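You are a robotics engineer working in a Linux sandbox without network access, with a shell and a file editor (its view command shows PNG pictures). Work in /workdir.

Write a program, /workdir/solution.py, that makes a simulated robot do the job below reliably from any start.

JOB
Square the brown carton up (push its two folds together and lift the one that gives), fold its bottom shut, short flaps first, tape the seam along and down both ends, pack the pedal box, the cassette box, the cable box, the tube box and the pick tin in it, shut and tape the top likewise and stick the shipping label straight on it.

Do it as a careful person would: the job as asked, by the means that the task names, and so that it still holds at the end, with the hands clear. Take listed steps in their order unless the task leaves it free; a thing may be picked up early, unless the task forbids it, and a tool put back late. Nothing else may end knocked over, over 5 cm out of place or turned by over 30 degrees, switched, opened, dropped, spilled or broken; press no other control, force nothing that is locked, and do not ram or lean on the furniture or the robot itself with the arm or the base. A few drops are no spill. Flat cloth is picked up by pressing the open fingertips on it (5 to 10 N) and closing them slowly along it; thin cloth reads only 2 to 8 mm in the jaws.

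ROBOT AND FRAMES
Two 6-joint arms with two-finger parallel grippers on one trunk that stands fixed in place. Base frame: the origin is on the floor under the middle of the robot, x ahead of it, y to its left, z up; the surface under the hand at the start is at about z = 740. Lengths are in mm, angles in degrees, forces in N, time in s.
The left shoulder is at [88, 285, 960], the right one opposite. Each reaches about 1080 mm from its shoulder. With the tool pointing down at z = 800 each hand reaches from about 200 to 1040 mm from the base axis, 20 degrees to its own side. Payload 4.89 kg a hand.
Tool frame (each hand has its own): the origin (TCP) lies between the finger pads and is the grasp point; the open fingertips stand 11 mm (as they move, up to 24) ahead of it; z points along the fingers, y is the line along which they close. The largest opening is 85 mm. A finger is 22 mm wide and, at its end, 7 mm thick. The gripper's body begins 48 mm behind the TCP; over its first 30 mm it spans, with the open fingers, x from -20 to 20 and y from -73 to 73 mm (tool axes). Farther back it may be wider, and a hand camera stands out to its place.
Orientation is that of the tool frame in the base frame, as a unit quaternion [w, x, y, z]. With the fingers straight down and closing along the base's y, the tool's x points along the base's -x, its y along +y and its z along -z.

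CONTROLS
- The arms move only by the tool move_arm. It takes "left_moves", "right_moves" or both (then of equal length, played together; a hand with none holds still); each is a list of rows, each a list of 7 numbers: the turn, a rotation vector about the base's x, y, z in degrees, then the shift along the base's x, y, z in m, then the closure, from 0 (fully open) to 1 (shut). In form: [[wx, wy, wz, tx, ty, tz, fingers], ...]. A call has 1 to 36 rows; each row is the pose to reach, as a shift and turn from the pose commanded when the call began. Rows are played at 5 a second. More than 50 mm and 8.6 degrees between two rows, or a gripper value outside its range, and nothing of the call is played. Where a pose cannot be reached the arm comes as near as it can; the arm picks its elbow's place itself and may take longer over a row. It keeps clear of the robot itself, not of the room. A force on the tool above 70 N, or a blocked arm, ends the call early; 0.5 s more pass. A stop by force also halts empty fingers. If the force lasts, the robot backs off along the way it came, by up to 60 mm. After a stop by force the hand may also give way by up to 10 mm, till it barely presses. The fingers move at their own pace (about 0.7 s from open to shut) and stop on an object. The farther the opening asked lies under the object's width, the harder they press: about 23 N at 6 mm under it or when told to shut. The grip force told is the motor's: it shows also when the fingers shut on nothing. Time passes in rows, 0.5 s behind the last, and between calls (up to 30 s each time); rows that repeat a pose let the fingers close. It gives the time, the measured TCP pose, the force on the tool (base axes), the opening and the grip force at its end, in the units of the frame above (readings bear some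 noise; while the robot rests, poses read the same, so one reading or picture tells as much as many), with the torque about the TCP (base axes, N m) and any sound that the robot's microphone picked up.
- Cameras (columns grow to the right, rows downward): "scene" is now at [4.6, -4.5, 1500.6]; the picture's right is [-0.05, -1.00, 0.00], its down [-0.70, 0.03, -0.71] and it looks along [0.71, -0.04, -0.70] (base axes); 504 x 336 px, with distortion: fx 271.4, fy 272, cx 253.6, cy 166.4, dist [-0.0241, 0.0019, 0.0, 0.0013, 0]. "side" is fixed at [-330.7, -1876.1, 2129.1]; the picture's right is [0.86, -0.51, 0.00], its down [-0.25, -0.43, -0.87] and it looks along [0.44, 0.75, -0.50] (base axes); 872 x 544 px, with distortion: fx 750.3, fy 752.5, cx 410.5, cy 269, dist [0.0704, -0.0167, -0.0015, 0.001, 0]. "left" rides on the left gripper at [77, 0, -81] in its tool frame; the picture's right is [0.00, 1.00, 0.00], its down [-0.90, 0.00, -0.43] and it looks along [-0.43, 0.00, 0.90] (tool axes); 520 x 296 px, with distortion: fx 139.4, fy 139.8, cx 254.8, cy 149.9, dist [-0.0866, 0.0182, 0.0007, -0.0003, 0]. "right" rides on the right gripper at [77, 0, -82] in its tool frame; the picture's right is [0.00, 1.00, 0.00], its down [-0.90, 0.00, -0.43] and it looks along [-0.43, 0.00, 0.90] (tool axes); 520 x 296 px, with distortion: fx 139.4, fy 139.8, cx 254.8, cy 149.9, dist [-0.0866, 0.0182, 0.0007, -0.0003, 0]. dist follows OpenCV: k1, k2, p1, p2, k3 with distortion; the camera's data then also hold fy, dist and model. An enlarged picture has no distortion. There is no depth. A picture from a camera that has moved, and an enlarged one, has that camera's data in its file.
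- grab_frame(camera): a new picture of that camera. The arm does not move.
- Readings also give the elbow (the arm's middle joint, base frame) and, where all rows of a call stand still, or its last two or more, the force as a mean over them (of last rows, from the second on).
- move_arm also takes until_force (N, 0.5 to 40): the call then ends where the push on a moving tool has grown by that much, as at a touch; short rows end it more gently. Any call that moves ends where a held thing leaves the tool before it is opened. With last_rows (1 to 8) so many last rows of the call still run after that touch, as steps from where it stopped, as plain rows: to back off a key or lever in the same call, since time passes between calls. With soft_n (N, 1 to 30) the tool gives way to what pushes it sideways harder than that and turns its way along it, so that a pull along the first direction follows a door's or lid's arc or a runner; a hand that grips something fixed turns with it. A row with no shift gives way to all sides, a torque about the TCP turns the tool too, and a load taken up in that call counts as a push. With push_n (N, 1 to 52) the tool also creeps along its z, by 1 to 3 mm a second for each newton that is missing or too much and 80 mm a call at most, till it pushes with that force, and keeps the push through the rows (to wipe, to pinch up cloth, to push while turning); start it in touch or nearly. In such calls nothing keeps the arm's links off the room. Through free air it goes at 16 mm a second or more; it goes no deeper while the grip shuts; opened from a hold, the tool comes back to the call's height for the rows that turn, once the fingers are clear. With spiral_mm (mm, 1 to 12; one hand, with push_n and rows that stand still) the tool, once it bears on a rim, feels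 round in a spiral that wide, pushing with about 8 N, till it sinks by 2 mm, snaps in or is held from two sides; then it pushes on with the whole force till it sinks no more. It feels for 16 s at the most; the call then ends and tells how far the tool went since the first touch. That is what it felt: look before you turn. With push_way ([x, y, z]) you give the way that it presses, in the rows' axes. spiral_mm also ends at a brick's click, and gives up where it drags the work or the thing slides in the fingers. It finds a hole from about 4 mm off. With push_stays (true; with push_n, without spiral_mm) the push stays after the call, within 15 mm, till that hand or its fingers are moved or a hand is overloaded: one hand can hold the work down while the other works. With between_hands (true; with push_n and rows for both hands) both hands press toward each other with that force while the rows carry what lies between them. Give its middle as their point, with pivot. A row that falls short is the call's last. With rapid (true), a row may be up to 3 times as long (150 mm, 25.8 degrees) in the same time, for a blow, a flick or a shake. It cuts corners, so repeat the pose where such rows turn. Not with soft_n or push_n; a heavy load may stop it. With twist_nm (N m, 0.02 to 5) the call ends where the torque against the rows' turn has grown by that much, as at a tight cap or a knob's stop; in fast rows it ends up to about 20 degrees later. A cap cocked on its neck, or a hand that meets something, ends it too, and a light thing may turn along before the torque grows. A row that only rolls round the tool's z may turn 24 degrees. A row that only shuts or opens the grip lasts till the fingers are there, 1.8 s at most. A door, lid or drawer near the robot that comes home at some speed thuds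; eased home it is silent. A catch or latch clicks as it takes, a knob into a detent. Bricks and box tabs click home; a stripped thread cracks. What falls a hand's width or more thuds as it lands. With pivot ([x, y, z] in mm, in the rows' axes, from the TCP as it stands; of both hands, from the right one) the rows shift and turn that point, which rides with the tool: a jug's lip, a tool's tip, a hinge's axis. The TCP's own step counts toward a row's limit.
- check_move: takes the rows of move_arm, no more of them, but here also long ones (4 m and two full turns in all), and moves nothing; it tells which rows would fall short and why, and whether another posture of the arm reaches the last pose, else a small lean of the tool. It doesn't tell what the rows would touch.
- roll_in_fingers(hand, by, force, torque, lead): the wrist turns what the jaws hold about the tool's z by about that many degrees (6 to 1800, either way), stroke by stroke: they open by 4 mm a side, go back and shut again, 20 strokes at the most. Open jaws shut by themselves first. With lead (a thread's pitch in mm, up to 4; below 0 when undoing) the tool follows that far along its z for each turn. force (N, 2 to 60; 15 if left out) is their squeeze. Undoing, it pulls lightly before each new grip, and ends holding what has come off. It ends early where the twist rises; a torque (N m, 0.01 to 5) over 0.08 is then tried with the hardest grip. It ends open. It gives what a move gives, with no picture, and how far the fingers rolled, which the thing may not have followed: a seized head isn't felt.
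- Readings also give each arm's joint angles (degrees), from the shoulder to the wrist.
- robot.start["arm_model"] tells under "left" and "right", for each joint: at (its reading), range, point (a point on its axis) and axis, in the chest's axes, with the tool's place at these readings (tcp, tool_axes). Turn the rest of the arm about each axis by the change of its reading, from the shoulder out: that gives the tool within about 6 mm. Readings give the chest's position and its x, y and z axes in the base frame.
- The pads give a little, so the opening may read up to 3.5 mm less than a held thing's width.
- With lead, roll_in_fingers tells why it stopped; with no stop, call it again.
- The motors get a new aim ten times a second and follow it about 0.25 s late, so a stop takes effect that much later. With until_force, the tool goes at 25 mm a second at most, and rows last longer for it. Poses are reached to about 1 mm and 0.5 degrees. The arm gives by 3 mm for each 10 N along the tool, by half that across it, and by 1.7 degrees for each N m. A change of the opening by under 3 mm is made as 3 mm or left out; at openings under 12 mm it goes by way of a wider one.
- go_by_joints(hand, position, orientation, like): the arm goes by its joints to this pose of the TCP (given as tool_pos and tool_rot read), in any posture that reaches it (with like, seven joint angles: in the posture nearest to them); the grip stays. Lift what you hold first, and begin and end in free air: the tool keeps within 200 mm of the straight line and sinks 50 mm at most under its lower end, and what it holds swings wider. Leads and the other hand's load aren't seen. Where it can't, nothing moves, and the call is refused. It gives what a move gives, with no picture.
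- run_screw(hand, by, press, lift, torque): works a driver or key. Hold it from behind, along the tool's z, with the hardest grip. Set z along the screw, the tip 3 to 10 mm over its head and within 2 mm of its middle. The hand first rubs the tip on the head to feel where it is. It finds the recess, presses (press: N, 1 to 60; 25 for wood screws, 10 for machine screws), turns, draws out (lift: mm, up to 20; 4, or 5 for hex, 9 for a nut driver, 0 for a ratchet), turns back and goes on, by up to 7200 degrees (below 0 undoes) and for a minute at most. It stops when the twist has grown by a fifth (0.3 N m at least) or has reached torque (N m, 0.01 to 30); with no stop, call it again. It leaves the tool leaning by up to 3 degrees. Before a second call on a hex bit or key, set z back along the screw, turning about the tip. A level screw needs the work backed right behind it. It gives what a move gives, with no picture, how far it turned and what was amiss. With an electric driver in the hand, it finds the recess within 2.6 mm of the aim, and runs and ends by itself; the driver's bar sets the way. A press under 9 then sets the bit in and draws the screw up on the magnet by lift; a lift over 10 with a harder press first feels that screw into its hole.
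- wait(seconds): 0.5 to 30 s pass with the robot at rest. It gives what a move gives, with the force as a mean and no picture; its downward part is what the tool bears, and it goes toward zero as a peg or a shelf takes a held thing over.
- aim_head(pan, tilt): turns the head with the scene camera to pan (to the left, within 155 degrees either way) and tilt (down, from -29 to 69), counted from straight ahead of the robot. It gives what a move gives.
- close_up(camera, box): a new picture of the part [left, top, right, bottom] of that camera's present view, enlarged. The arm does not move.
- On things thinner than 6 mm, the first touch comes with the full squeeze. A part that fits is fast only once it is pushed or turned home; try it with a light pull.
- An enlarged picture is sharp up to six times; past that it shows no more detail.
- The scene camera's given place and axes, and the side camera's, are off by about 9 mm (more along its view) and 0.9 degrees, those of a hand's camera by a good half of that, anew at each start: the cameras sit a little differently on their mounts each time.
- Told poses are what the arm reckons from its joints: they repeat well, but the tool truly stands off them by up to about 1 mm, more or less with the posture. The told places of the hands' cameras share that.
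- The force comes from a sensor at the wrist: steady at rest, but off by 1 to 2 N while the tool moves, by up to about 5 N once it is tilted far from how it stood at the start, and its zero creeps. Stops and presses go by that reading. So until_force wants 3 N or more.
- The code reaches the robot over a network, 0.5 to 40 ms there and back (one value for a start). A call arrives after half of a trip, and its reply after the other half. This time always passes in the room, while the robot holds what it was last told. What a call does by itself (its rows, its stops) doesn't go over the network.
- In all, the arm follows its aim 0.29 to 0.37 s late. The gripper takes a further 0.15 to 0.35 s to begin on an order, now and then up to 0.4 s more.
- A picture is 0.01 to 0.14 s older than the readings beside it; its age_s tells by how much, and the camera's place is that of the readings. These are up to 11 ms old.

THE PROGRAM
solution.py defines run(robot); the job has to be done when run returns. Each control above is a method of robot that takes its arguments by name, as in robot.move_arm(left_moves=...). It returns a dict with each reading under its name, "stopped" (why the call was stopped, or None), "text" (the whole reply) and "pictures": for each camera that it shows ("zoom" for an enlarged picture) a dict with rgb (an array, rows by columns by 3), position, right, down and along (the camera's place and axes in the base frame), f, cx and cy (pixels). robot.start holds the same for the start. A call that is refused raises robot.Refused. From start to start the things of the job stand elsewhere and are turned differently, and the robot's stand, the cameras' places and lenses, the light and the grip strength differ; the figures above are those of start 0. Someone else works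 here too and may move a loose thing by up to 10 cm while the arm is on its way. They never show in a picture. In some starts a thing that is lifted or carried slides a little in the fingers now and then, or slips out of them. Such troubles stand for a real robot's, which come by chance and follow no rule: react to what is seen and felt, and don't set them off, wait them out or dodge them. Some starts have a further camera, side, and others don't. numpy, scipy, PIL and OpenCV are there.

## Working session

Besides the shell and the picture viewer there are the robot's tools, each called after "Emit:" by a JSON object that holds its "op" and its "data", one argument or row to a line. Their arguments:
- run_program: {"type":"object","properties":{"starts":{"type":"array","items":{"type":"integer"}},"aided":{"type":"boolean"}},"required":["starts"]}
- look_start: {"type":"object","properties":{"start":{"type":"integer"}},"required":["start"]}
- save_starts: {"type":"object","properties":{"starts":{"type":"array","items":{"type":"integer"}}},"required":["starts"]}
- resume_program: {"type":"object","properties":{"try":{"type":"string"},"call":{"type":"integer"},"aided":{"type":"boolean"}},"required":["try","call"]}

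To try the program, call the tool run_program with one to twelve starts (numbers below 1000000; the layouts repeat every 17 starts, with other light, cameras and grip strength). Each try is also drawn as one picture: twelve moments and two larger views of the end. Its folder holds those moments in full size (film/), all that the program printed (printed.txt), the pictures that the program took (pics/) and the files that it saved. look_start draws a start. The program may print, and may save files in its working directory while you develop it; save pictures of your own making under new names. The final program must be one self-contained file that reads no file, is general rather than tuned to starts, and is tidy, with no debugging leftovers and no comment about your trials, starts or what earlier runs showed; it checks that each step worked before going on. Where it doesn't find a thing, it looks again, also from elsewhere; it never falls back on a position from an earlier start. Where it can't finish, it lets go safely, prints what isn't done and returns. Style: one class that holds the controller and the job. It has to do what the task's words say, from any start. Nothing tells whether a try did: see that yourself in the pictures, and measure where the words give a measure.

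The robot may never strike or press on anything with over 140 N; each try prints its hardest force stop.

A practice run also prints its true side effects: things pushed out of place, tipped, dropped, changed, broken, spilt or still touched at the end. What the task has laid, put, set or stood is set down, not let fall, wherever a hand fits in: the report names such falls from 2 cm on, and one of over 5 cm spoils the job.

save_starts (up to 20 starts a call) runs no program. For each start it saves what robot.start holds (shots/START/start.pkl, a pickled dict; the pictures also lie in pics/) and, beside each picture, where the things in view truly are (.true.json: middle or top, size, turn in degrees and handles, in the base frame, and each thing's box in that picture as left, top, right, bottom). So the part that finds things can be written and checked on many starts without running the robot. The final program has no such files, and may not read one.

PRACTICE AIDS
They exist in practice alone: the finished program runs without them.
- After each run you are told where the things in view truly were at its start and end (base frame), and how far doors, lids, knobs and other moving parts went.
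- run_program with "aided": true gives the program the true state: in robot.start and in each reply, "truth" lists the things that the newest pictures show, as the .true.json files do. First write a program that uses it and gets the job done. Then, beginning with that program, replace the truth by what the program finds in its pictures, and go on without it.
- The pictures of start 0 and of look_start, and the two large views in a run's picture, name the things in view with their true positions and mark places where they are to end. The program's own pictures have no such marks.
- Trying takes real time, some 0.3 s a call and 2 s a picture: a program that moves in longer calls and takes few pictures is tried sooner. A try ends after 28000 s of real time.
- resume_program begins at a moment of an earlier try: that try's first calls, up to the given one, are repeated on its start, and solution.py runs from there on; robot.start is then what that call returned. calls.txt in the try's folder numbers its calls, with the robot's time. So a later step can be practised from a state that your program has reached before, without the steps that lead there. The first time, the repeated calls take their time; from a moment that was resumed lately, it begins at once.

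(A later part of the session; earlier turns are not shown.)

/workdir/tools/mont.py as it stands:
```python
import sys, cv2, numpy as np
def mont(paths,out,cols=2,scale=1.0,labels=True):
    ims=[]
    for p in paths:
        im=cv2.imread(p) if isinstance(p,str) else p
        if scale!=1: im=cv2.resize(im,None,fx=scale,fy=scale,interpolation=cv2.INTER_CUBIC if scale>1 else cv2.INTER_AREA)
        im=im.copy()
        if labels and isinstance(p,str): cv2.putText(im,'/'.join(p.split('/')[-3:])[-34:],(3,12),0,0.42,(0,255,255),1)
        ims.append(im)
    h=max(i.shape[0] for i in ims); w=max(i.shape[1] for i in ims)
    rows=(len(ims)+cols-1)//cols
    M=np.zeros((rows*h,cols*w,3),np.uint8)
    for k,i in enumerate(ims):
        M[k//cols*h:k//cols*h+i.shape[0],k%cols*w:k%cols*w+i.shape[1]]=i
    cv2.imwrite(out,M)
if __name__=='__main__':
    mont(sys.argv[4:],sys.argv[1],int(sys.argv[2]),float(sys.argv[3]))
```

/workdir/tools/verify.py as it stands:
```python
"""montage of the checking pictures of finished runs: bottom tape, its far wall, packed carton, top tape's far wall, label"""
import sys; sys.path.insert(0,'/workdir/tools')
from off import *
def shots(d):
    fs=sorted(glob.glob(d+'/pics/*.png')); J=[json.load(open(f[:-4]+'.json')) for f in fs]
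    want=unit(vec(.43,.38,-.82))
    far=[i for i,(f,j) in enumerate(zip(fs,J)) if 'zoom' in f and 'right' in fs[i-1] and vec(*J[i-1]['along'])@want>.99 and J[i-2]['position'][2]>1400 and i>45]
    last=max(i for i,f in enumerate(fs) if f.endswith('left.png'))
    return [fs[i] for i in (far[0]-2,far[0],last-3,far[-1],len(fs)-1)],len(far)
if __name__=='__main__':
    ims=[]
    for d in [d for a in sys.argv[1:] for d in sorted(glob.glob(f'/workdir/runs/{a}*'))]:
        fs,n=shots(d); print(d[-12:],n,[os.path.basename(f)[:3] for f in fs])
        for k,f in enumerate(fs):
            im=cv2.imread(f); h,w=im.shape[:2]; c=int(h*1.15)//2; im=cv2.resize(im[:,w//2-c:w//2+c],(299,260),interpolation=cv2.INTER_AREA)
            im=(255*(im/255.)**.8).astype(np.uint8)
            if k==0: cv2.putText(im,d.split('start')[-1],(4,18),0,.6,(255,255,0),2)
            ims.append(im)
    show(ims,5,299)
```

```bash
cd /workdir && sed -n 1,260p src/3_job.py
```

```text
    # --------------------------------------------------------------------------- squaring it up

    def plan_squaring(self):
        """Where to square the carton up, and two functions of a place: its room to spare, and how crowded it is."""
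        room, tall_room, edge = self.map_table()
        rim, tips = outline(FLAT_HALF_WIDTH, FLAT_HALF_LENGTH, 20), ENDS * BESIDE_FOLD + X * ALONG_FOLD
        knuckles = np.vstack([tips + ENDS * 54 + X * x for x in (-20, 0, 20)])

        def spare(place):
            return min(room(at(place, rim)).min(), room(at(place, tips)).min() - 19,
                       tall_room(at(place, knuckles)).min())

        def cost(state):
            place = Place(vec(*state[:2], 0), state[2])
            folds, walls = at(place, ENDS * FLAT_HALF_LENGTH), at(place, ENDS * HALF_LENGTH - X * 30)
            return (2 * cramped(spare(place), 14) + cramped(tall_room(folds), 75) + cramped(tall_room(walls), 90)
                    + 5 * cramped(folds[:, 0], edge + 70) + 5 * cramped(state[0], edge + 95)
                    + np.sum(((state - vec(705, 0, 0)) / vec(7, 9, 2)) ** 2))

        def crowding(place):
            return 20 * cramped(room(at(place, rim)), 12) + cramped(place.p[0], edge + 100)

        x, y, yaw = min(product(range(660, 781, 10), range(-100, 101, 5), range(-20, 21, 5)), key=cost)
        return Place(vec(x, y, 0), yaw), spare, crowding

    def plan_standing(self):
        """Choose where the erected carton is turned over, and where it is worked on."""
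        room, tall_room, edge = self.map_table()

        def cost(middle, hands, needed, give):
            return (cramped(room(middle), 155) + cramped(tall_room(middle + hands), needed)
                    + cramped(middle[0], edge + 100) + np.sum(((middle - (705, -15, 0)) / (4, give, 1)) ** 2))

        walls = np.vstack([ENDS @ rot(Z, yaw).T * HALF_LENGTH for yaw in (0, 25, WORK_YAW)])
        spots = [vec(x, y, 0) for x, y in product(range(670, 716, 5), range(-50, 71, 5))]
        self.turning_spot = min(spots, key=lambda spot: cost(spot, outline(65, 160, 30), 45, 12))
        self.work_spot = Place(min((spot for spot in spots if spot[1] <= 10),
                                   key=lambda spot: cost(spot, walls, 80, 3)), WORK_YAW)

    def slide_flat_carton(self, goal, spare, crowding):
        """Slide and turn the flat carton under two fingertips, stroke by stroke."""
        def on_top(place, hand, height):
            point = at(Place(place.p, place.yaw - skew), (0, 105 * SIDE[hand], height))
            return touching(point, -Z, rot(X, -15 * SIDE[hand]) @ down())

        for _ in range(8):
            start = self.find(FLAT)
            has_room = spare(start) > min(3, spare(goal) - 6)
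            if has_room and distance(start, goal) < 13 and abs(wrap(start.yaw - goal.yaw)) < 5:
                return
            stroke = sliding_route(start, goal, crowding)[:8]
            skew = (stroke[-1].yaw + start.yaw) / 2
            self.move(**{hand: [Pose(reachable(hand, on_top(start, hand, 0).p, 220), opening=SHUT),
                                on_top(start, hand, 45), Pose()] for hand in SIDE})
            if distance(self.recheck(FLAT), start) < 25:
                unloaded = {hand: self.force(hand) for hand in SIDE}
                self.move(**{hand: [on_top(start, hand, 10), Pose()] for hand in SIDE}, step=12)
                heights = {hand: 10 - self.bear(hand, -Z, 7, unloaded[hand], 2.5, 6) for hand in SIDE}
                self.move(**{hand: [on_top(place, hand, heights[hand]) for place in stroke] for hand in SIDE}, step=15)
                self.places[FLAT] = stroke[-1]
            self.park(LEFT, RIGHT)
        raise RuntimeError("the flat carton does not slide into place")

    def push_folds(self, flat, firmness):
        """Push the folds together until the right one rises, and follow it up."""
        if not self.move([on_fold(LEFT, BESIDE_FOLD, 7)], [on_fold(RIGHT, BESIDE_FOLD, 7)], flat, 20, until_force=7):
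            raise RuntimeError("the fingers do not get down beside the folds")
        self.move([on_fold(LEFT, y, 4) for y in (BESIDE_FOLD, FLAT_HALF_LENGTH - 2)],
                  [on_fold(RIGHT, y, 7) for y in (BESIDE_FOLD, FLAT_HALF_LENGTH - 2)], flat, step=4)
        left, right = [], []
        for angle, squeeze in ((8, 4 + firmness), (16, 8 + firmness), (26, 4), (35, 2), (45, 1.5), (55, 1), (65, 0),
                               (75, 0), (90, 0)):
            y, lean = FLAT_HALF_LENGTH - 74 * (1 - cos(angle)) - squeeze, np.interp(angle, (45, 85), (15, 40))
            left.append(on_fold(LEFT, y, 4 + 14 * (sin(lean) - sin(15)), lean))
            right.append(on_fold(RIGHT, y, 2 + 148 * sin(angle), np.interp(angle, (35, 90), (15, 60))))
        if not self.move(left, right, flat, step=10, until_force=32):
            raise RuntimeError("the folds do not give")

    def take_by_end_walls(self, flat):
        """Change to a hold on both end walls without letting the carton fold up again."""
        self.hold = Hold(*flat.p[:2], flat.yaw, LYING, LOW_PITCH, 115)
        outward = rot(Z, flat.yaw) @ Y
        self.go(LEFT, self.off(LEFT, outward * 15 + Z * 40), step=20)
        near, *nearer = (on_end_wall(LEFT, LYING, LOW_PITCH, gap) for gap in (136, 124, 115))
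        self.go(LEFT, shifted(near, Z * 10)._replace(opening=SHUT), *nearer, frame=flat, step=20)
        middle, high = vec(0, -116, LYING), vec(ALONG_FOLD, 0, 60)
        first, upright = on_fold(RIGHT, 0, 0, 60), on_end_wall(RIGHT, LYING, 0, 0)
        corner = rot(Y, LOW_PITCH) @ X * 42
        way = [touching(middle + high, Y, between(first, upright, share).R) for share in np.linspace(0, 1, 13)]
        way += [touching(middle + high + (corner - high) * share, Y, rot(Y, LOW_PITCH * share) @ upright.R)
                for share in np.linspace(0, 1, 9)[1:]]
        way += [touching(middle + corner * (1 - share), Y, rot(Y, LOW_PITCH) @ upright.R, OPEN * share)
                for share in np.linspace(0, 1, 7)[1:]]
        self.go(RIGHT, *way, frame=flat, step=8, turn=8.5)
        self.carry(gap=110)

    def open_carton(self, firmness):
        """From the flat carton to a square one that lies on its side between the hands."""
        goal, spare, crowding = self.plan_squaring()
        if spare(goal) < 8 and not self.gun_home:
            self.turn_gun(lambda place: shifted(place, -Y * 28))
            goal, spare, crowding = self.plan_squaring()
        self.plan_standing()
        self.slide_flat_carton(goal, spare, crowding)
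        flat = self.approach(FLAT, lambda place: self.move(frame=place, **{
            hand: [on_fold(hand, BESIDE_FOLD, z) for z in (150, 60, 60)] for hand in SIDE}), LEFT, RIGHT)
        if distance(flat, goal) > 20:
            raise RuntimeError("the flat carton has been moved")
        self.push_folds(flat, next(firmness))
        self.take_by_end_walls(flat)
        lying = shifted(flat, Z * LYING)
        size = (2 * FLAT_HALF_WIDTH, 2 * HALF_LENGTH, 2 * HALF_WIDTH)
        found = spot_box(self.look(SCENE, lying.p, 560), lying, size, 12, 3)
        if found.fit < 0.35 or self.squeeze() < 2:
            self.carry(gap=170, step=8)
            raise RuntimeError("the carton did not open")

    def overfold(self, angle):
        """Shear the held carton past square, so that its creases spring back to square."""
        shears = np.linspace(0, angle, 9)
        self.move(step=12, **{hand: [self.off(hand, vec(sin(shear) * across, (cos(shear) - 1) * 110 * SIDE[hand], 0))
                                     for shear in (*shears[1:], *shears[-2::-1])]
                              for hand, across in ((LEFT, 70), (RIGHT, -150))})

    def square_up(self):
        """From the flat carton to a square one that stands bottom up."""
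        self.attempt(self.open_carton, iter((0, 2, 3, 1)), tries=4)
        self.tip_over(157)
        self.overfold(52)
        self.set_down(BOTTOM_UP)
        self.level, self.height = BOTTOM_UP, BOTTOM_UP + HINGE + 2
        self.bring_to_work()

    # ------------------------------------------------------------- the carton between the hands

    def carry(self, step=20, **changes):
        """Move the hands as one pair on the carton's end walls."""
        start, self.hold = self.hold, self.hold._replace(**changes)
        turn = abs(self.hold.yaw - start.yaw) + abs(self.hold.pitch - start.pitch)
        holds = [Hold(*hold) for hold in np.linspace(start, self.hold, int(turn / 7.5) + 2)[1:]]
        self.move(**{hand: [holding(hand, hold) for hold in holds] for hand in SIDE}, step=step)

    def squeeze(self):
        """The force with which the hands press the carton between them."""
        return (self.force(LEFT) - self.force(RIGHT)) @ rot(Z, self.hold.yaw) @ Y / 2

    def flank(self, pitch):
        """Bring the hands beside the standing carton's end walls."""
        def beside(place, up):
            return Hold(*place.p[:2], place.yaw, self.level + up, pitch, 140)

        self.find(CARTON)
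        place = self.approach(CARTON, lambda seen: self.move(
            **{hand: [holding(hand, beside(seen, 130))] for hand in SIDE}), LEFT, RIGHT)
        self.hold = beside(place, 130)
        self.carry(level=self.level, step=40)

    def seize(self, pitch):
        """With the hands beside the end walls: pitch them and take hold."""
        self.carry(pitch=pitch)
        idle = self.squeeze()
        self.carry(gap=110)
        if self.squeeze() - idle < 3:
            raise RuntimeError("the carton is not between the hands")

    def set_down(self, level):
        self.carry(level=level + 8)
        self.carry(level=level, step=4)
        self.carry(gap=128, step=6)

    def tip_over(self, level):
        """Turn the held carton by a quarter in the air, its near side upward."""
        self.carry(level=level)
        self.carry(x=self.turning_spot[0], y=self.turning_spot[1], yaw=0, pitch=LOW_PITCH + 90)

    def bring_to_work(self):
        """With the hands beside the standing carton: set it on the work spot."""
        level = self.hold.level
        self.seize(-10)
        self.carry(level=level + 6)
        self.carry(x=self.work_spot.p[0], y=self.work_spot.p[1], yaw=self.work_spot.yaw)
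        self.set_down(level)
        self.carry(level=level + 50, gap=145)
        self.places[CARTON], self.hold = self.work_spot, None
        self.park(LEFT, RIGHT)
        self.find(CARTON)

    def on_work_spot(self, place):
        return distance(place, self.work_spot) < 24 and abs(place.yaw - self.work_spot.yaw) < 8

    def centre_carton(self):
        """Find the standing carton, and fetch it back if it has been moved off the work spot."""
        if not self.on_work_spot(self.find(CARTON)):
            self.flank(-10)
            self.bring_to_work()

    def approach_carton(self, hover, *hands):
        self.centre_carton()
        place = self.approach(CARTON, hover, *hands)
        if not self.on_work_spot(place):
            raise RuntimeError("the carton has been moved")
        return place

    def turn_upright(self):
        """Two quarter turns, from bottom up to bottom down."""
        def take_hold():
            self.flank(LOW_PITCH)
            self.seize(LOW_PITCH)

        self.attempt(take_hold)
        self.tip_over(157)
        self.set_down(LYING)
        self.seize(LOW_PITCH)
        self.tip_over(110)
        self.set_down(UPRIGHT + 2)
        self.level, self.height = UPRIGHT, UPRIGHT + HINGE + 2
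        self.bring_to_work()

    # ---------------------------------------------------------------------------------- the flaps

    def fold_short_flaps(self):
        """Crease both short flaps, then hold them shut: the right hand lies across one, the left presses the other."""
        hinge = self.level + HINGE

        def creasing(hand, angle, back=0.0, up=0.0):
            side, lean = SIDE[hand], 40 if hand == LEFT else np.interp(angle, (0, 60), (0, 10))
            return rolling_on_flap(vec(0, (110 + back) * side, hinge + up), Y * side, angle, 54,
                                   rot(X, -lean * side) @ down(-90 * side), 40, angle / 45)

        def across(angle, lean, up=0.0):
            point, _ = on_flap(vec(-33, -110, hinge), -Y, angle, 63)
            return tips_at(point + vec(0, -2 * cos(angle), up), rot(X, lean) @ down(), OPEN, (0, -46))

        def pressing(angle, back=0.0, up=0.0):
            return rolling_on_flap(vec(6, 110 + back, hinge + up), Y, angle, 60, rot(X, -55) @ down(-90), SHUT,
                                   angle / 30)

        def hover(place):
            self.move([Pose(vec(0, 190, hinge + 130), rot(X, -40) @ down(-90), 40)],
                      [Pose(vec(0, -150, hinge + 120), down(90), 40)], place)

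        carton = self.approach_carton(hover, LEFT, RIGHT)
        self.move(frame=carton, **{hand: [creasing(hand, 0, 22), creasing(hand, 0, 10)] for hand in SIDE})
        self.move(frame=carton, step=15, **{hand: [creasing(hand, angle) for angle in range(0, 101, 10)]
                                            for hand in SIDE})
        self.move(frame=carton, step=30, **{hand: [*(creasing(hand, angle) for angle in (80, 60, 40)),
                                                   creasing(hand, 30, 10, 25)] for hand in SIDE})
        carton = self.recheck(CARTON)
        self.move([pressing(35, 10, 35), pressing(35)], [across(35, 0, 35), across(35, 0)], carton, step=30)
        angles = range(40, 91, 10)
        self.move([pressing(angle) for angle in (*angles, 99)],
                  [*(across(angle, min(14, 0.7 * (angle - 35))) for angle in (*angles, 94)),
                   *(across(94 + 3 * share, 14 - 14 * share) for share in (0.25, 0.5, 0.75, 1))], carton, step=15)

    def fold_long_flaps(self, splayed):
        """Fold the far long flap with the left hand, then the near one with the right, which ends on both."""
        hinge = self.level + HINGE + CARD

        def on_far(angle, y=42.0, back=0.0):
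```

```bash
cd /workdir && python3 tools/verify.py '121_start14[3-8]' && cp tmp/m.png tmp/m1.png && python3 tools/verify.py '121_start149' '121_start15' && cp tmp/m.png tmp/m2.png
```

```text
121_start143 2 ['259', '262', '447', '542', '591']
121_start144 2 ['218', '221', '407', '517', '561']
121_start145 2 ['200', '203', '385', '466', '506']
121_start146 2 ['247', '250', '436', '531', '581']
121_start147 2 ['226', '229', '420', '515', '564']
121_start148 2 ['235', '238', '424', '517', '571']
121_start149 2 ['209', '212', '399', '493', '542']
121_start150 2 ['236', '239', '429', '521', '570']
121_start151 2 ['210', '214', '396', '478', '518']
121_start152 2 ['210', '213', '395', '478', '517']
121_start153 2 ['209', '212', '430', '514', '554']
```

View /workdir/tmp/m1.png

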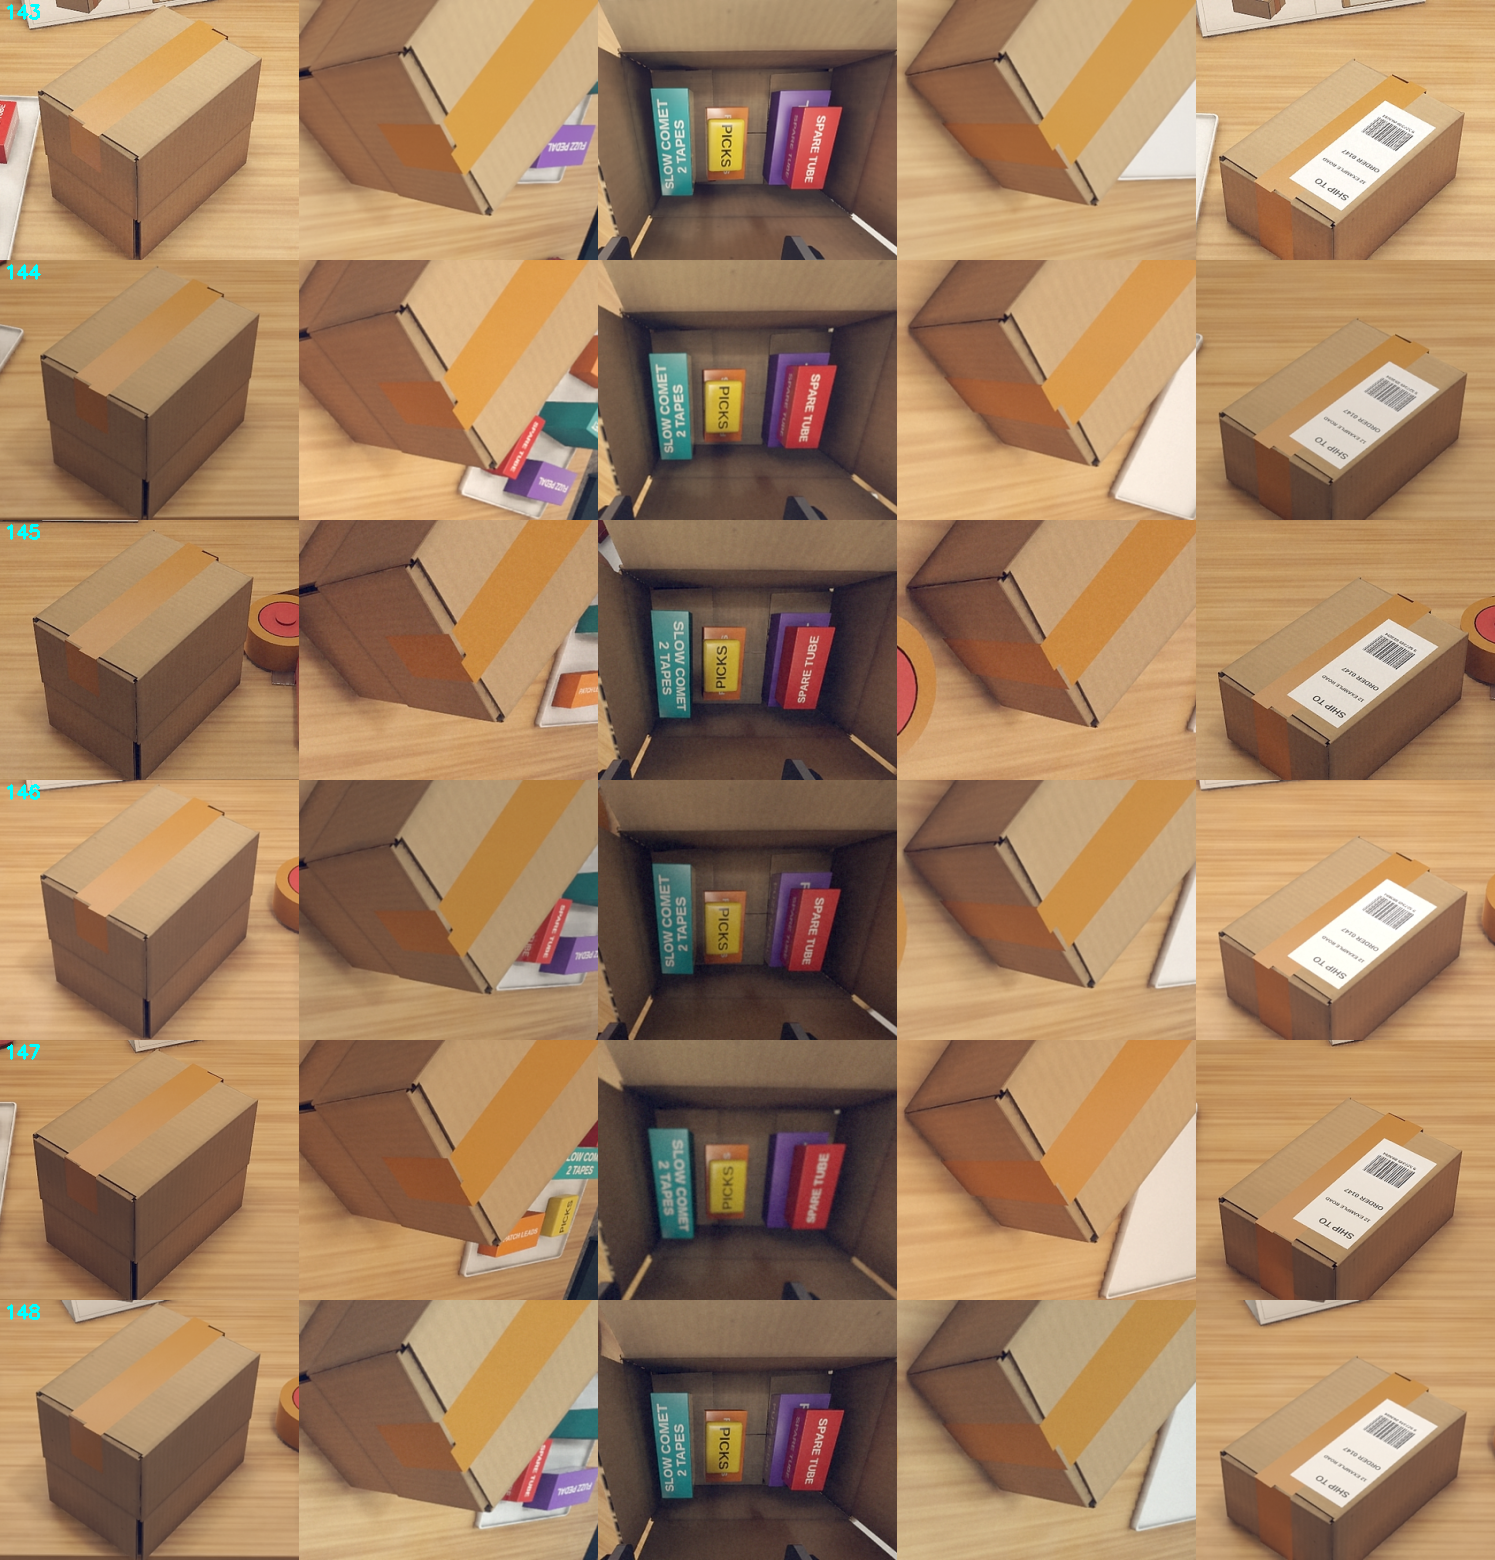

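View /workdir/tmp/m2.png

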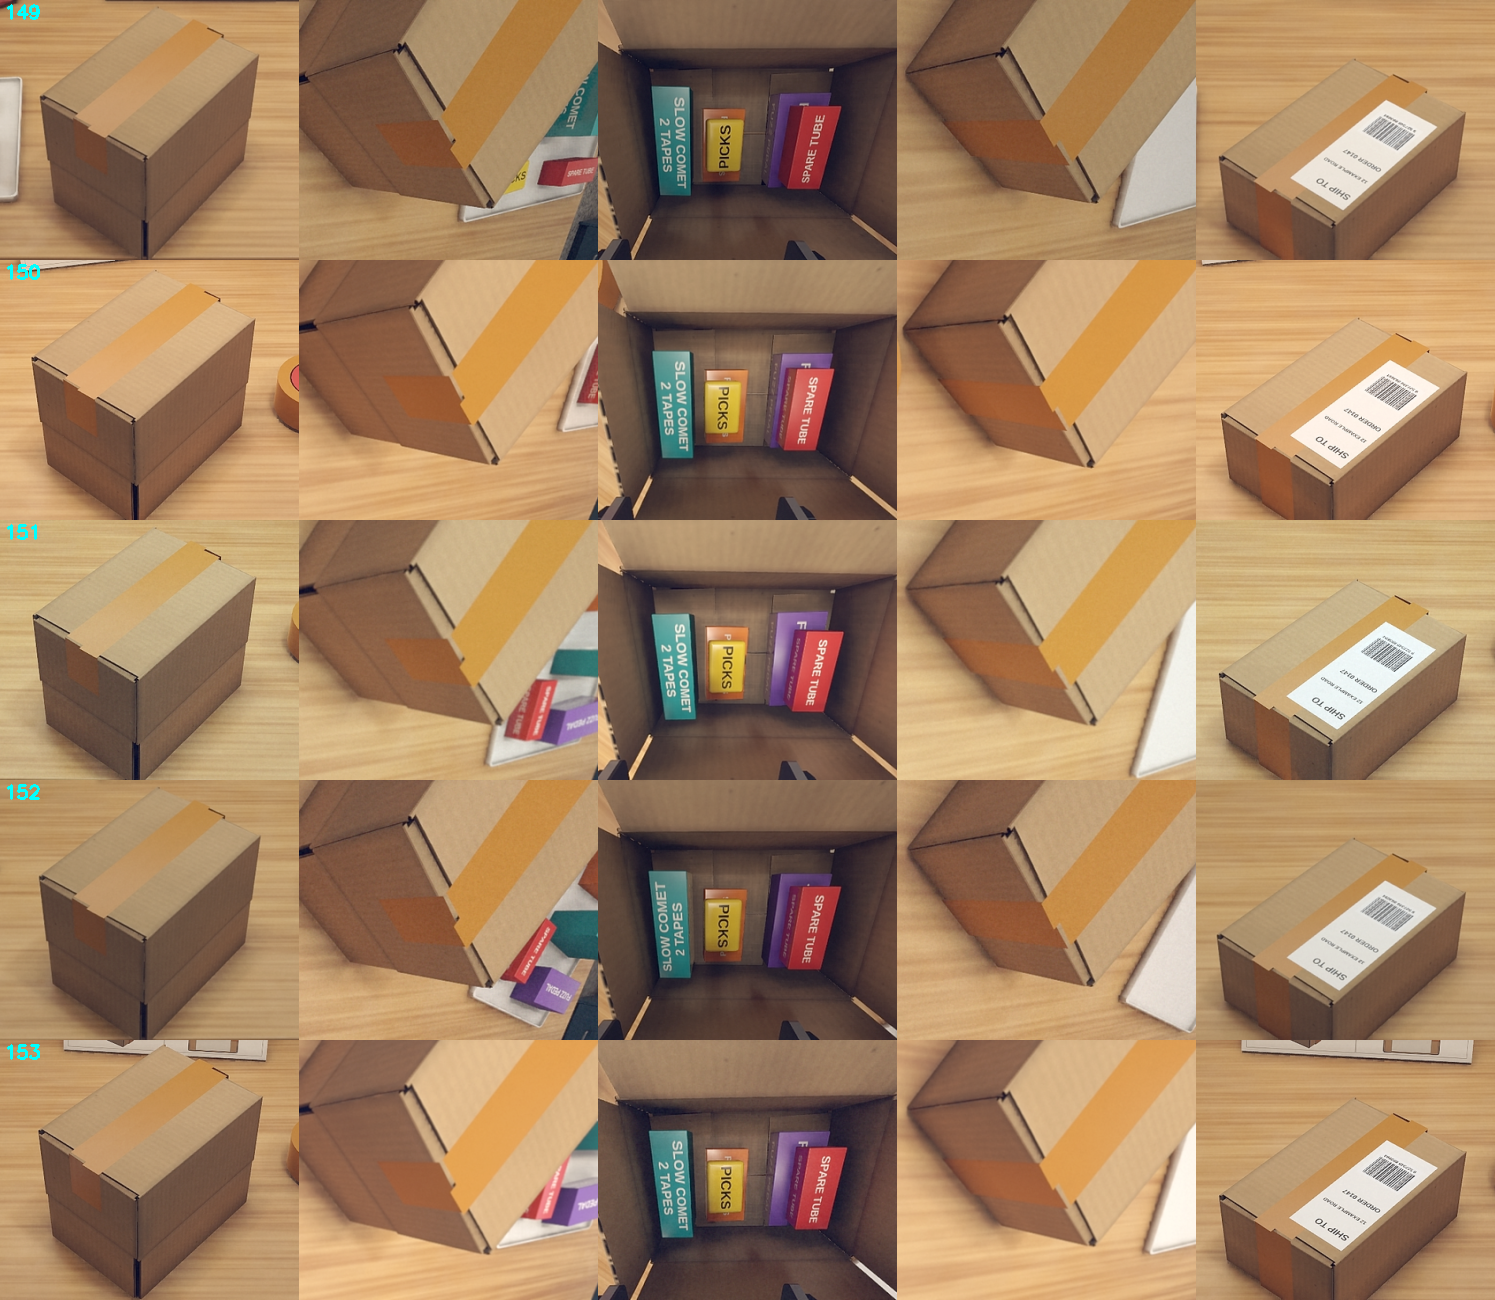

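```bash
cd /workdir && cat runs/121_start142/printed.txt && sed -n 68,100p runs/121_start142/calls.txt | cut -c1-260 && cat dev.py | head -150
```

```text
Trying again: the folds do not give.
Trying again: the flat carton is nowhere to be seen.
Trying again: the flat carton is nowhere to be seen.
Giving up: the flat carton is nowhere to be seen. Not done: square the carton up; fold the bottom shut; tape the bottom; turn the carton upright; pack the five things; fold the top shut; tape the top; stick the label on.
68 48.7 s move_arm
69 50.5 s move_arm
70 51.6 s move_arm
71 55.5 s move_arm
72 55.5 s close_up
73 59.0 s move_arm
74 59.0 s close_up
75 62.0 s move_arm
76 63.3 s move_arm
77 68.2 s move_arm
78 70.3 s move_arm
79 71.4 s move_arm
80 74.7 s move_arm
81 76.5 s move_arm
82 77.6 s move_arm
83 81.1 s move_arm
84 81.1 s close_up
85 81.2 s close_up
86 81.2 s close_up
87 81.7 s close_up
88 81.8 s close_up
89 81.8 s close_up
90 81.9 s close_up
91 82.1 s close_up
92 82.3 s close_up
93 82.5 s close_up
94 82.7 s close_up
95 82.9 s close_up
96 83.1 s close_up
97 83.3 s close_up
98 83.5 s close_up
99 83.7 s close_up
100 83.8 s close_up
import time, pickle, traceback
import packer
from packer import *
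np.set_printoptions(precision=1, suppress=True, linewidth=220)
def fmt(v):
    if isinstance(v,(float,np.floating)): return f'{v:.2f}' if abs(v)<2 else f'{v:.1f}'
    if isinstance(v,Place): return f'({v.p[0]:.0f},{v.p[1]:.0f},{v.yaw:.1f})'
    if isinstance(v,(tuple,list)): return '('+' '.join(fmt(x) for x in v)+')'
    return str(v)
class Dev(CartonPacker):
    verbose=False
    def __init__(s, robot):
        s.T={}; s.n=0; s.t0=time.time(); s.collect(robot.start); s.fmax=0; super().__init__(robot)
    def collect(s,r):
        for t in r.get('truth') or []: s.T[t['name'].replace('brown carton ','')]=dict(t,stamp=s.n)
    def call(s,control,**a):
        s.n+=1; r=super().call(control,**a); s.collect(r)
        side='left hand' in (r.get('stopped') or '') and 'left the tool' in r['stopped'] and LEFT not in s.loads
        if r.get('stopped') and 'by as much as was asked' not in r['stopped'] and not side: print(f'[{s.n}] STOP',r['stopped'][:150])
        if control=='move_arm' and 'short' in r['text']: print(f'[{s.n}] SHORT',[l[:200] for l in r['text'].split('\n') if 'short' in l])
        h=[l for l in r['text'].split('\n') if 'heard' in l and l.replace('rip','').strip(' ,')!='heard:']
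        if h: s.log(h[0][:80])
        if r.get('stopped') and 'left the tool' in r['stopped'] and s.loads and not side:
            s.log('SLIP',[l.name for l in s.loads.values()],[s.pose(k).p for k in s.loads],'since',r['t']-s.gripped)
        if not s.loads and 't' in r: s.gripped=r['t']
        if s.trace and control=='move_arm': s.snap()
        return r
    trace=None
    def snap(s):
        cam,p,span=s.trace; n=s.n; s.T0=dict(s.T); v=s.look(cam,p,span); cv2.imwrite(f'tr_{n:03d}.png',v.rgb[...,::-1].clip(0,255)); s.n=n
        new={k:t for k,t in s.T.items() if t['stamp']>n}
        t=new.get('inside'); fl=' '.join(f"{k.replace(' flap','').replace('bottom','b').replace('top','t')}={t['now']:.0f}" for k,t in sorted(new.items()) if 'flap' in k and abs(t['now'])>3)
        s.log('F',s.force(LEFT),s.force(RIGHT),t and (vec(*t['top'][:2]),t['yaw']),fl)
        for t in new.values(): t['stamp']=n
    def note(s,*a):
        line=' '.join([f"[{s.n}] t={s.state['t']:.0f}",*map(fmt,a)])
        print(line,file=open('notes.txt','a'))
        if s.verbose and a[0]!='glance': print(line)
    def log(s,*a): print(f"[{s.n}] t={s.state['t']:.0f}",*map(fmt,a))
    def true(s,k,key='centre'): return vec(*s.T[k][key])-Z*s.table
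    def true_flat(s):
        t=s.T['inside']; return Place(vec(*t['top'][:2],0)+rot(Z,t['yaw']+90)@vec(45,-75,0),t['yaw']+90)
    def true_gun(s):
        t=s.T['red tape gun']; return Place(vec(*t['handles'][0])-Z*s.table,t['yaw'])
    def glance(s,name,*a,**k):
        sight=s.sights[name]; fits=[]
        def spy(view,p):
            f=sight.spot(view,p); fits.append(f); return f
        s.sights[name]=sight._replace(spot=spy)
        try: r=super().glance(name,*a,**k)
        finally: s.sights[name]=sight
        s.note('glance',name,*([fits[-1].place,fits[-1].fit] if fits[-1] else []))
        s.misses+=r is None
        if (r is None and s.misses<6 and not (name==LABEL and s.level)) or (name in s.watch): s.log('see' if r else 'MISS',name,*([fits[-1].place,fits[-1].fit] if fits[-1] else []))
        return r
    watch=(); misses=0
    def play(s,first=0,last=99):
        for k,(name,step) in enumerate(s.steps()):
            if first<=k<=last:
                try: step()
                except Exception:
                    s.log('FAILED',k,traceback.format_exc()[-500:]); return False
                s.note('DONE',k,name,f'real {time.time()-s.t0:.0f}',*([s.wall()] if s.T else []))
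                pickle.dump({a:getattr(s,a,None) for a in KEEP},open(f'state{k}.pkl','wb'))
        s.log('ALL DONE'); return True
    def push_folds(s,flat,*a):
        if s.T: s.note('flat err',err(flat,s.true_flat()))
        return super().push_folds(flat,*a)
    def check_grip_on_gun(s):
        g=super().check_grip_on_gun(); s.note('gun grip',s.first_hub,g.p-gun_grip().p,angle_between(g,gun_grip())); return g
    def inspect(s,point,*a):
        old=dict(s.boxes); super().inspect(point,*a)
        for k,b in s.boxes.items():
            if b is not old.get(k): s.note('inspect',k,b.p,b.size,rotvec(b.R))
    def drift(s,place):
        seen=s.glance(CARTON)
        return seen and ((seen.p-place.p)@rot(Z,place.yaw),seen.yaw-place.yaw)
    def calibrate(s):
        super().calibrate(); s.note('mounts',np.concatenate(list(s.mounts.values())))
    def wall(s):
        k=max(('left wall','right wall','back wall'),key=lambda k:s.T.get(k,{'stamp':-1})['stamp']); t=s.T.get(k)
        return t and ('wall',t['now'] if k!='back wall' else 180-t['now'])
    def restore(s,run,k):
        for a,v in pickle.load(open(f'/workdir/runs/{run}/state{k}.pkl','rb')).items(): setattr(s,a,v)
KEEP='boxes table aim lenses gains mounts places level height hold work_spot turning_spot gun_home'.split()
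def err(a,b,period=360): return f"({(a.p-b.p)[0]:.1f},{(a.p-b.p)[1]:.1f},{wrap(a.yaw-b.yaw,period):.1f})"

class Dropper(Dev):
    """emulates slips: drops[name]=share of the way from the tray to the entry (>1: on the way down)"""
    drops={}
    def stow(s,item,grasp):
        if item.name in s.drops:
            share=s.drops.pop(item.name); _,box,goal=best_slot(grasp,[b for b in s.boxes.values() if abs(b.p[0])<78 and abs(b.p[1])<114])
            a=s.aim[LEFT]; e=placed(s.places[CARTON],raised(goal,OVER_FLAPS+grasp.grip.p[2]))._replace(opening=a.opening)
            s.loads.pop(LEFT); way=[between(a,e,k) for k in np.linspace(0,1,12)[1:]]+[e]*3
            k=int(share*11); way=[w._replace(opening=OPEN if i>=k-2 else a.opening) for i,w in enumerate(way)]
            s.go(LEFT,*way); raise RuntimeError('emulated drop of '+item.name)
        super().stow(item,grasp)
    def inspect(s,point,*a):
        n=s.n; super().inspect(point,*a); c=s.places[CARTON]; S=getattr(s,'S',[]); s.S=S; truth={}
        for it in ITEMS:
            t=s.T.get(it.name)
            if t and t['stamp']>n:
                truth[it.name]=tr=((vec(*t['centre'])-Z*s.table-c.p)@rot(Z,c.yaw),t['size'],round(wrap(t['yaw']-c.yaw,180)),t['tilt'])
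                s.note('   true',it.name,*tr)
        S.append((s.n,c,truth)); pickle.dump(S,open('inspections.pkl','wb'))
    def packing(s,items=ITEMS):
        for item in items:
            try: s.attempt(s.pack_item,item,iter([s.pick]+4*[s.retrieve]),tries=4)
            except RuntimeError as e: s.log('FAILED',item.name,e); s.release(LEFT); continue
            b=s.boxes[item.name]; s.log('packed',item.name,b.p,b.size)
```

```bash
cd /workdir && grep -n "def spot_flat_carton" -A62 src/1_head.py; grep -n "def on_fold" -A14 src/1_head.py; grep -n "FLAT\|BESIDE_FOLD\|ALONG_FOLD" src/1_head.py src/2_robot.py; cat tools/off.py
```

```text
743:def spot_flat_carton(view, around):
744-    """The flat carton: by its outline, as card is paler in colour than wood, then more exactly by its two slots.
745-
746-    Its y points to the side of these slots in its upper layer, and its bottom flaps to its -x.
747-    """
748-    level, spacing = 11.0, 4.0
749-    red, green, blue = np.moveaxis(np.log(blur(view.rgb, 1.0) + 4), -1, 0)
750-    pallor = 2 * (green - red) + blue - green
751-    brown = morph(coloured(view.rgb, "wood"), cv2.MORPH_OPEN, 5)
752-    weight = brown.astype(np.float32)
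753-    pallor = np.where(brown, pallor - blur(pallor * weight, 30) / (blur(weight, 30) + 1e-3), 0).clip(-0.1, 0.1)
754-    rim = outline(FLAT_HALF_WIDTH, FLAT_HALF_LENGTH, spacing)
755-    outward = np.sign(rim) * (np.abs(rim) >= (FLAT_HALF_WIDTH, FLAT_HALF_LENGTH, 1))
756-
757-    points = vec(*around[:2], level) + grid(460, 460, spacing)
758-    plan, best = blur(sample(view, pallor, points), 1.2), (-np.inf, None)
759-    for yaw in range(0, 180, 3):
760-        kernel = np.zeros((125, 125), np.float32)
761-        for sign in (1, -1):
762-            cells = np.round((rim - outward * 9 * sign) @ rot(Z, yaw).T / spacing).astype(int) + 62
763-            np.add.at(kernel, (cells[:, 0], cells[:, 1]), sign)
764-        response = cv2.filter2D(plan, -1, kernel, borderType=cv2.BORDER_CONSTANT)[60:-60, 60:-60]
765-        if response.max() > best[0]:
766-            best = response.max(), (*points[60:-60, 60:-60].reshape(-1, 3)[response.argmax()][:2], yaw)
767-    pallor[~brown] = -0.1
768-
769-    def on_card(image, state, spots):
770-        return sample(view, image, at(Place(vec(*state[:2], level), state[2]), spots))
771-
772-    def contrast(state, width):
773-        return np.mean([on_card(pallor, state, rim - outward * gap) - on_card(pallor, state, rim + outward * gap)
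774-                        for gap in range(1, width, 2)], 0)
775-
776-    def fit(state):
777-        steps = contrast(state, 12) > 0.03
778-        return min(steps[(outward @ side) > 0].mean() for side in (X, Y, -X, -Y))
779-
780-    rough, _ = climb(lambda trial: contrast(trial, 6).sum(), best[1], (3, 3, 1.5))
781-    dark = grooves(view.rgb.mean(2))
782-    slots = np.vstack([grid(30, 8, 1) + vec(x, SLOT_PLACE, 0) for x in (-88, 88)])
783-    depths = [on_card(dark, rough + Z * flip, slots).max(1).mean() for flip in (0, 180)]
784-
785-    dark, through = blur(dark.clip(0, 0.3), 1.0), line((-150, SLOT_PLACE, -2), (150, SLOT_PLACE, -2), 2)
786-    in_slot = np.sign(FLAP / 2 - np.abs(np.abs(through[:, 0]) - FLAT_HALF_WIDTH + FLAP / 2))
787-    exact, _ = climb(lambda trial: on_card(dark, trial, through) @ in_slot, rough + Z * 180 * np.argmax(depths),
788-                     (4, 2, 1))
789-    place = Place(vec(*exact[:2], 0), wrap(exact[2]))
790-    return Found(place, max(fit(rough), fit(exact)) if max(depths) > 1.5 * min(depths) else 0.0)
791-
792-
793-def facing_edges(view, place, size):
794-    """Short runs of four points along those edges of a box that the camera can see."""
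795-    eye, half, runs = (view.origin - place.p) @ rot(Z, place.yaw), vec(*size) / 2, []
796-    for a, b in combinations(block(size), 2):
797-        if np.count_nonzero(a != b) == 1 and np.any((a == b) & (eye * np.sign(a) > half)):
798-            runs.append(np.linspace(a, b, 4 * max(1, int(np.linalg.norm(b - a) / 18)) + 2)[1:-1].reshape(-1, 4, 3))
799-    return np.vstack(runs)
800-
801-
802-def spot_box(view, near, size, reach, swing):
803-    """A box within some reach and swing of a place, by the edges that it shows."""
804-    red, green, blue = np.moveaxis(np.log(view.rgb + 8), -1, 0)
805-    look, runs = np.dstack([green, 2 * (red - green), blue - green]), facing_edges(view, near, size)
216:def on_fold(hand, y, z, lean=15.0):
217-    """Shut fingers that lean outward, with their inner edge at a fold of the flat carton."""
218-    side = SIDE[hand]
219-    return tips_at(vec(ALONG_FOLD, side * y, z), rot(X, -side * lean) @ down(), SHUT, (0, -7 * side))
220-
221-
222-def on_end_wall(hand, level, pitch, gap):
223-    """Open fingertips on an end wall; at pitch 0 the hand comes from above, at -90 from the robot."""
224-    R = rot(Y, pitch) @ rot(X, -30 * SIDE[hand]) @ down(-90 * SIDE[hand])
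225-    return tips_at(vec(0, SIDE[hand] * gap, level), R, OPEN, (-11, 0))
226-
227-
228-def holding(hand, hold):
229-    """A hand's pose in a hold on the carton, in the base frame."""
230-    return placed(Place(vec(hold.x, hold.y, 0), hold.yaw), on_end_wall(hand, hold.level, hold.pitch, hold.gap))
src/1_head.py:22:FLAT, CARTON, GUN, LABEL = "flat carton", "carton", "tape gun", "label"
src/1_head.py:33:FLAT_HALF_LENGTH, FLAT_HALF_WIDTH, SLOT_PLACE = 184.0, 126.0, 36.0
src/1_head.py:34:ALONG_FOLD, BESIDE_FOLD = 18.0, FLAT_HALF_LENGTH + 6  # where the fingers come down to push its folds
src/1_head.py:219:    return tips_at(vec(ALONG_FOLD, side * y, z), rot(X, -side * lean) @ down(), SHUT, (0, -7 * side))
src/1_head.py:754:    rim = outline(FLAT_HALF_WIDTH, FLAT_HALF_LENGTH, spacing)
src/1_head.py:755:    outward = np.sign(rim) * (np.abs(rim) >= (FLAT_HALF_WIDTH, FLAT_HALF_LENGTH, 1))
src/1_head.py:786:    in_slot = np.sign(FLAP / 2 - np.abs(np.abs(through[:, 0]) - FLAT_HALF_WIDTH + FLAP / 2))
src/2_robot.py:22:            FLAT: Sight(spot_flat_carton, 620, 0.4, RIGHT, 0),
src/2_robot.py:281:        carton, (room, _, edge) = self.find(FLAT), self.map_table()
src/2_robot.py:282:        spots = at(carton, outline(FLAT_HALF_WIDTH + 40, FLAT_HALF_LENGTH + 40, 10))
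import sys,json,pickle,glob,os; sys.path[:0]=['/workdir','/workdir/tools']
from packer import *
import packer
from mont import mont
np.set_printoptions(precision=1,suppress=True,linewidth=200)
def rundir(r): return glob.glob(f'/workdir/runs/{r}*')[0]
def state(r,k=0): return pickle.load(open(f'{rundir(r)}/state{k}.pkl','rb'))
def load(r,n,cam=SCENE,st=None):
    st=st or state(r); f=glob.glob(f'{rundir(r)}/pics/{int(n):03d}_*.png')[0]; j=json.load(open(f[:-4]+'.json'))
    rgb=cv2.imread(f)[...,::-1].astype(np.float32)*st['gains'].get(cam,1)
    v=View(rgb.astype(np.float32),vec(*j['position'])-Z*st['table'],np.column_stack([j[a] for a in('right','down','along')]),j['f'],vec(j['cx'],j['cy']))
    return remounted(v,st['mounts'][cam])
def bgr(v): return np.ascontiguousarray(v.rgb.clip(0,255).astype(np.uint8)[...,::-1])
def dots(im,v,pts,c=(0,255,0)):
    for p in project(v,np.reshape(pts,(-1,3))): cv2.circle(im,(int(p[0]*8),int(p[1]*8)),6,c,-1,cv2.LINE_AA,3)
    return im
def show(ims,cols=3,w=490):
    if os.path.exists('/workdir/tmp/m.png'): os.remove('/workdir/tmp/m.png')
    mont([cv2.resize(i,(w,int(i.shape[0]*w/i.shape[1])),interpolation=cv2.INTER_AREA) for i in ims],'/workdir/tmp/m.png',cols)
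def picmap(r):
    """call number -> picture number"""
    d=rundir(r); fs=[int(os.path.basename(f)[:3]) for f in sorted(glob.glob(d+'/pics/*.png'))]; fs=[f for f in fs if f]
    cs=[int(l.split()[0]) for l in open(d+'/calls.txt') if 'close_up' in l or 'grab_frame' in l]
    return dict(zip(cs[::-1],fs[::-1]))
def pic(r,call,cam=SCENE,st=None): return load(r,picmap(r)[call],cam,st)
def logged(r,word): return [int(l[1:l.index(']')]) for l in open(rundir(r)+('/notes.txt' if os.path.exists(rundir(r)+'/notes.txt') else '/printed.txt')) if l.startswith('[') and word in l]
```

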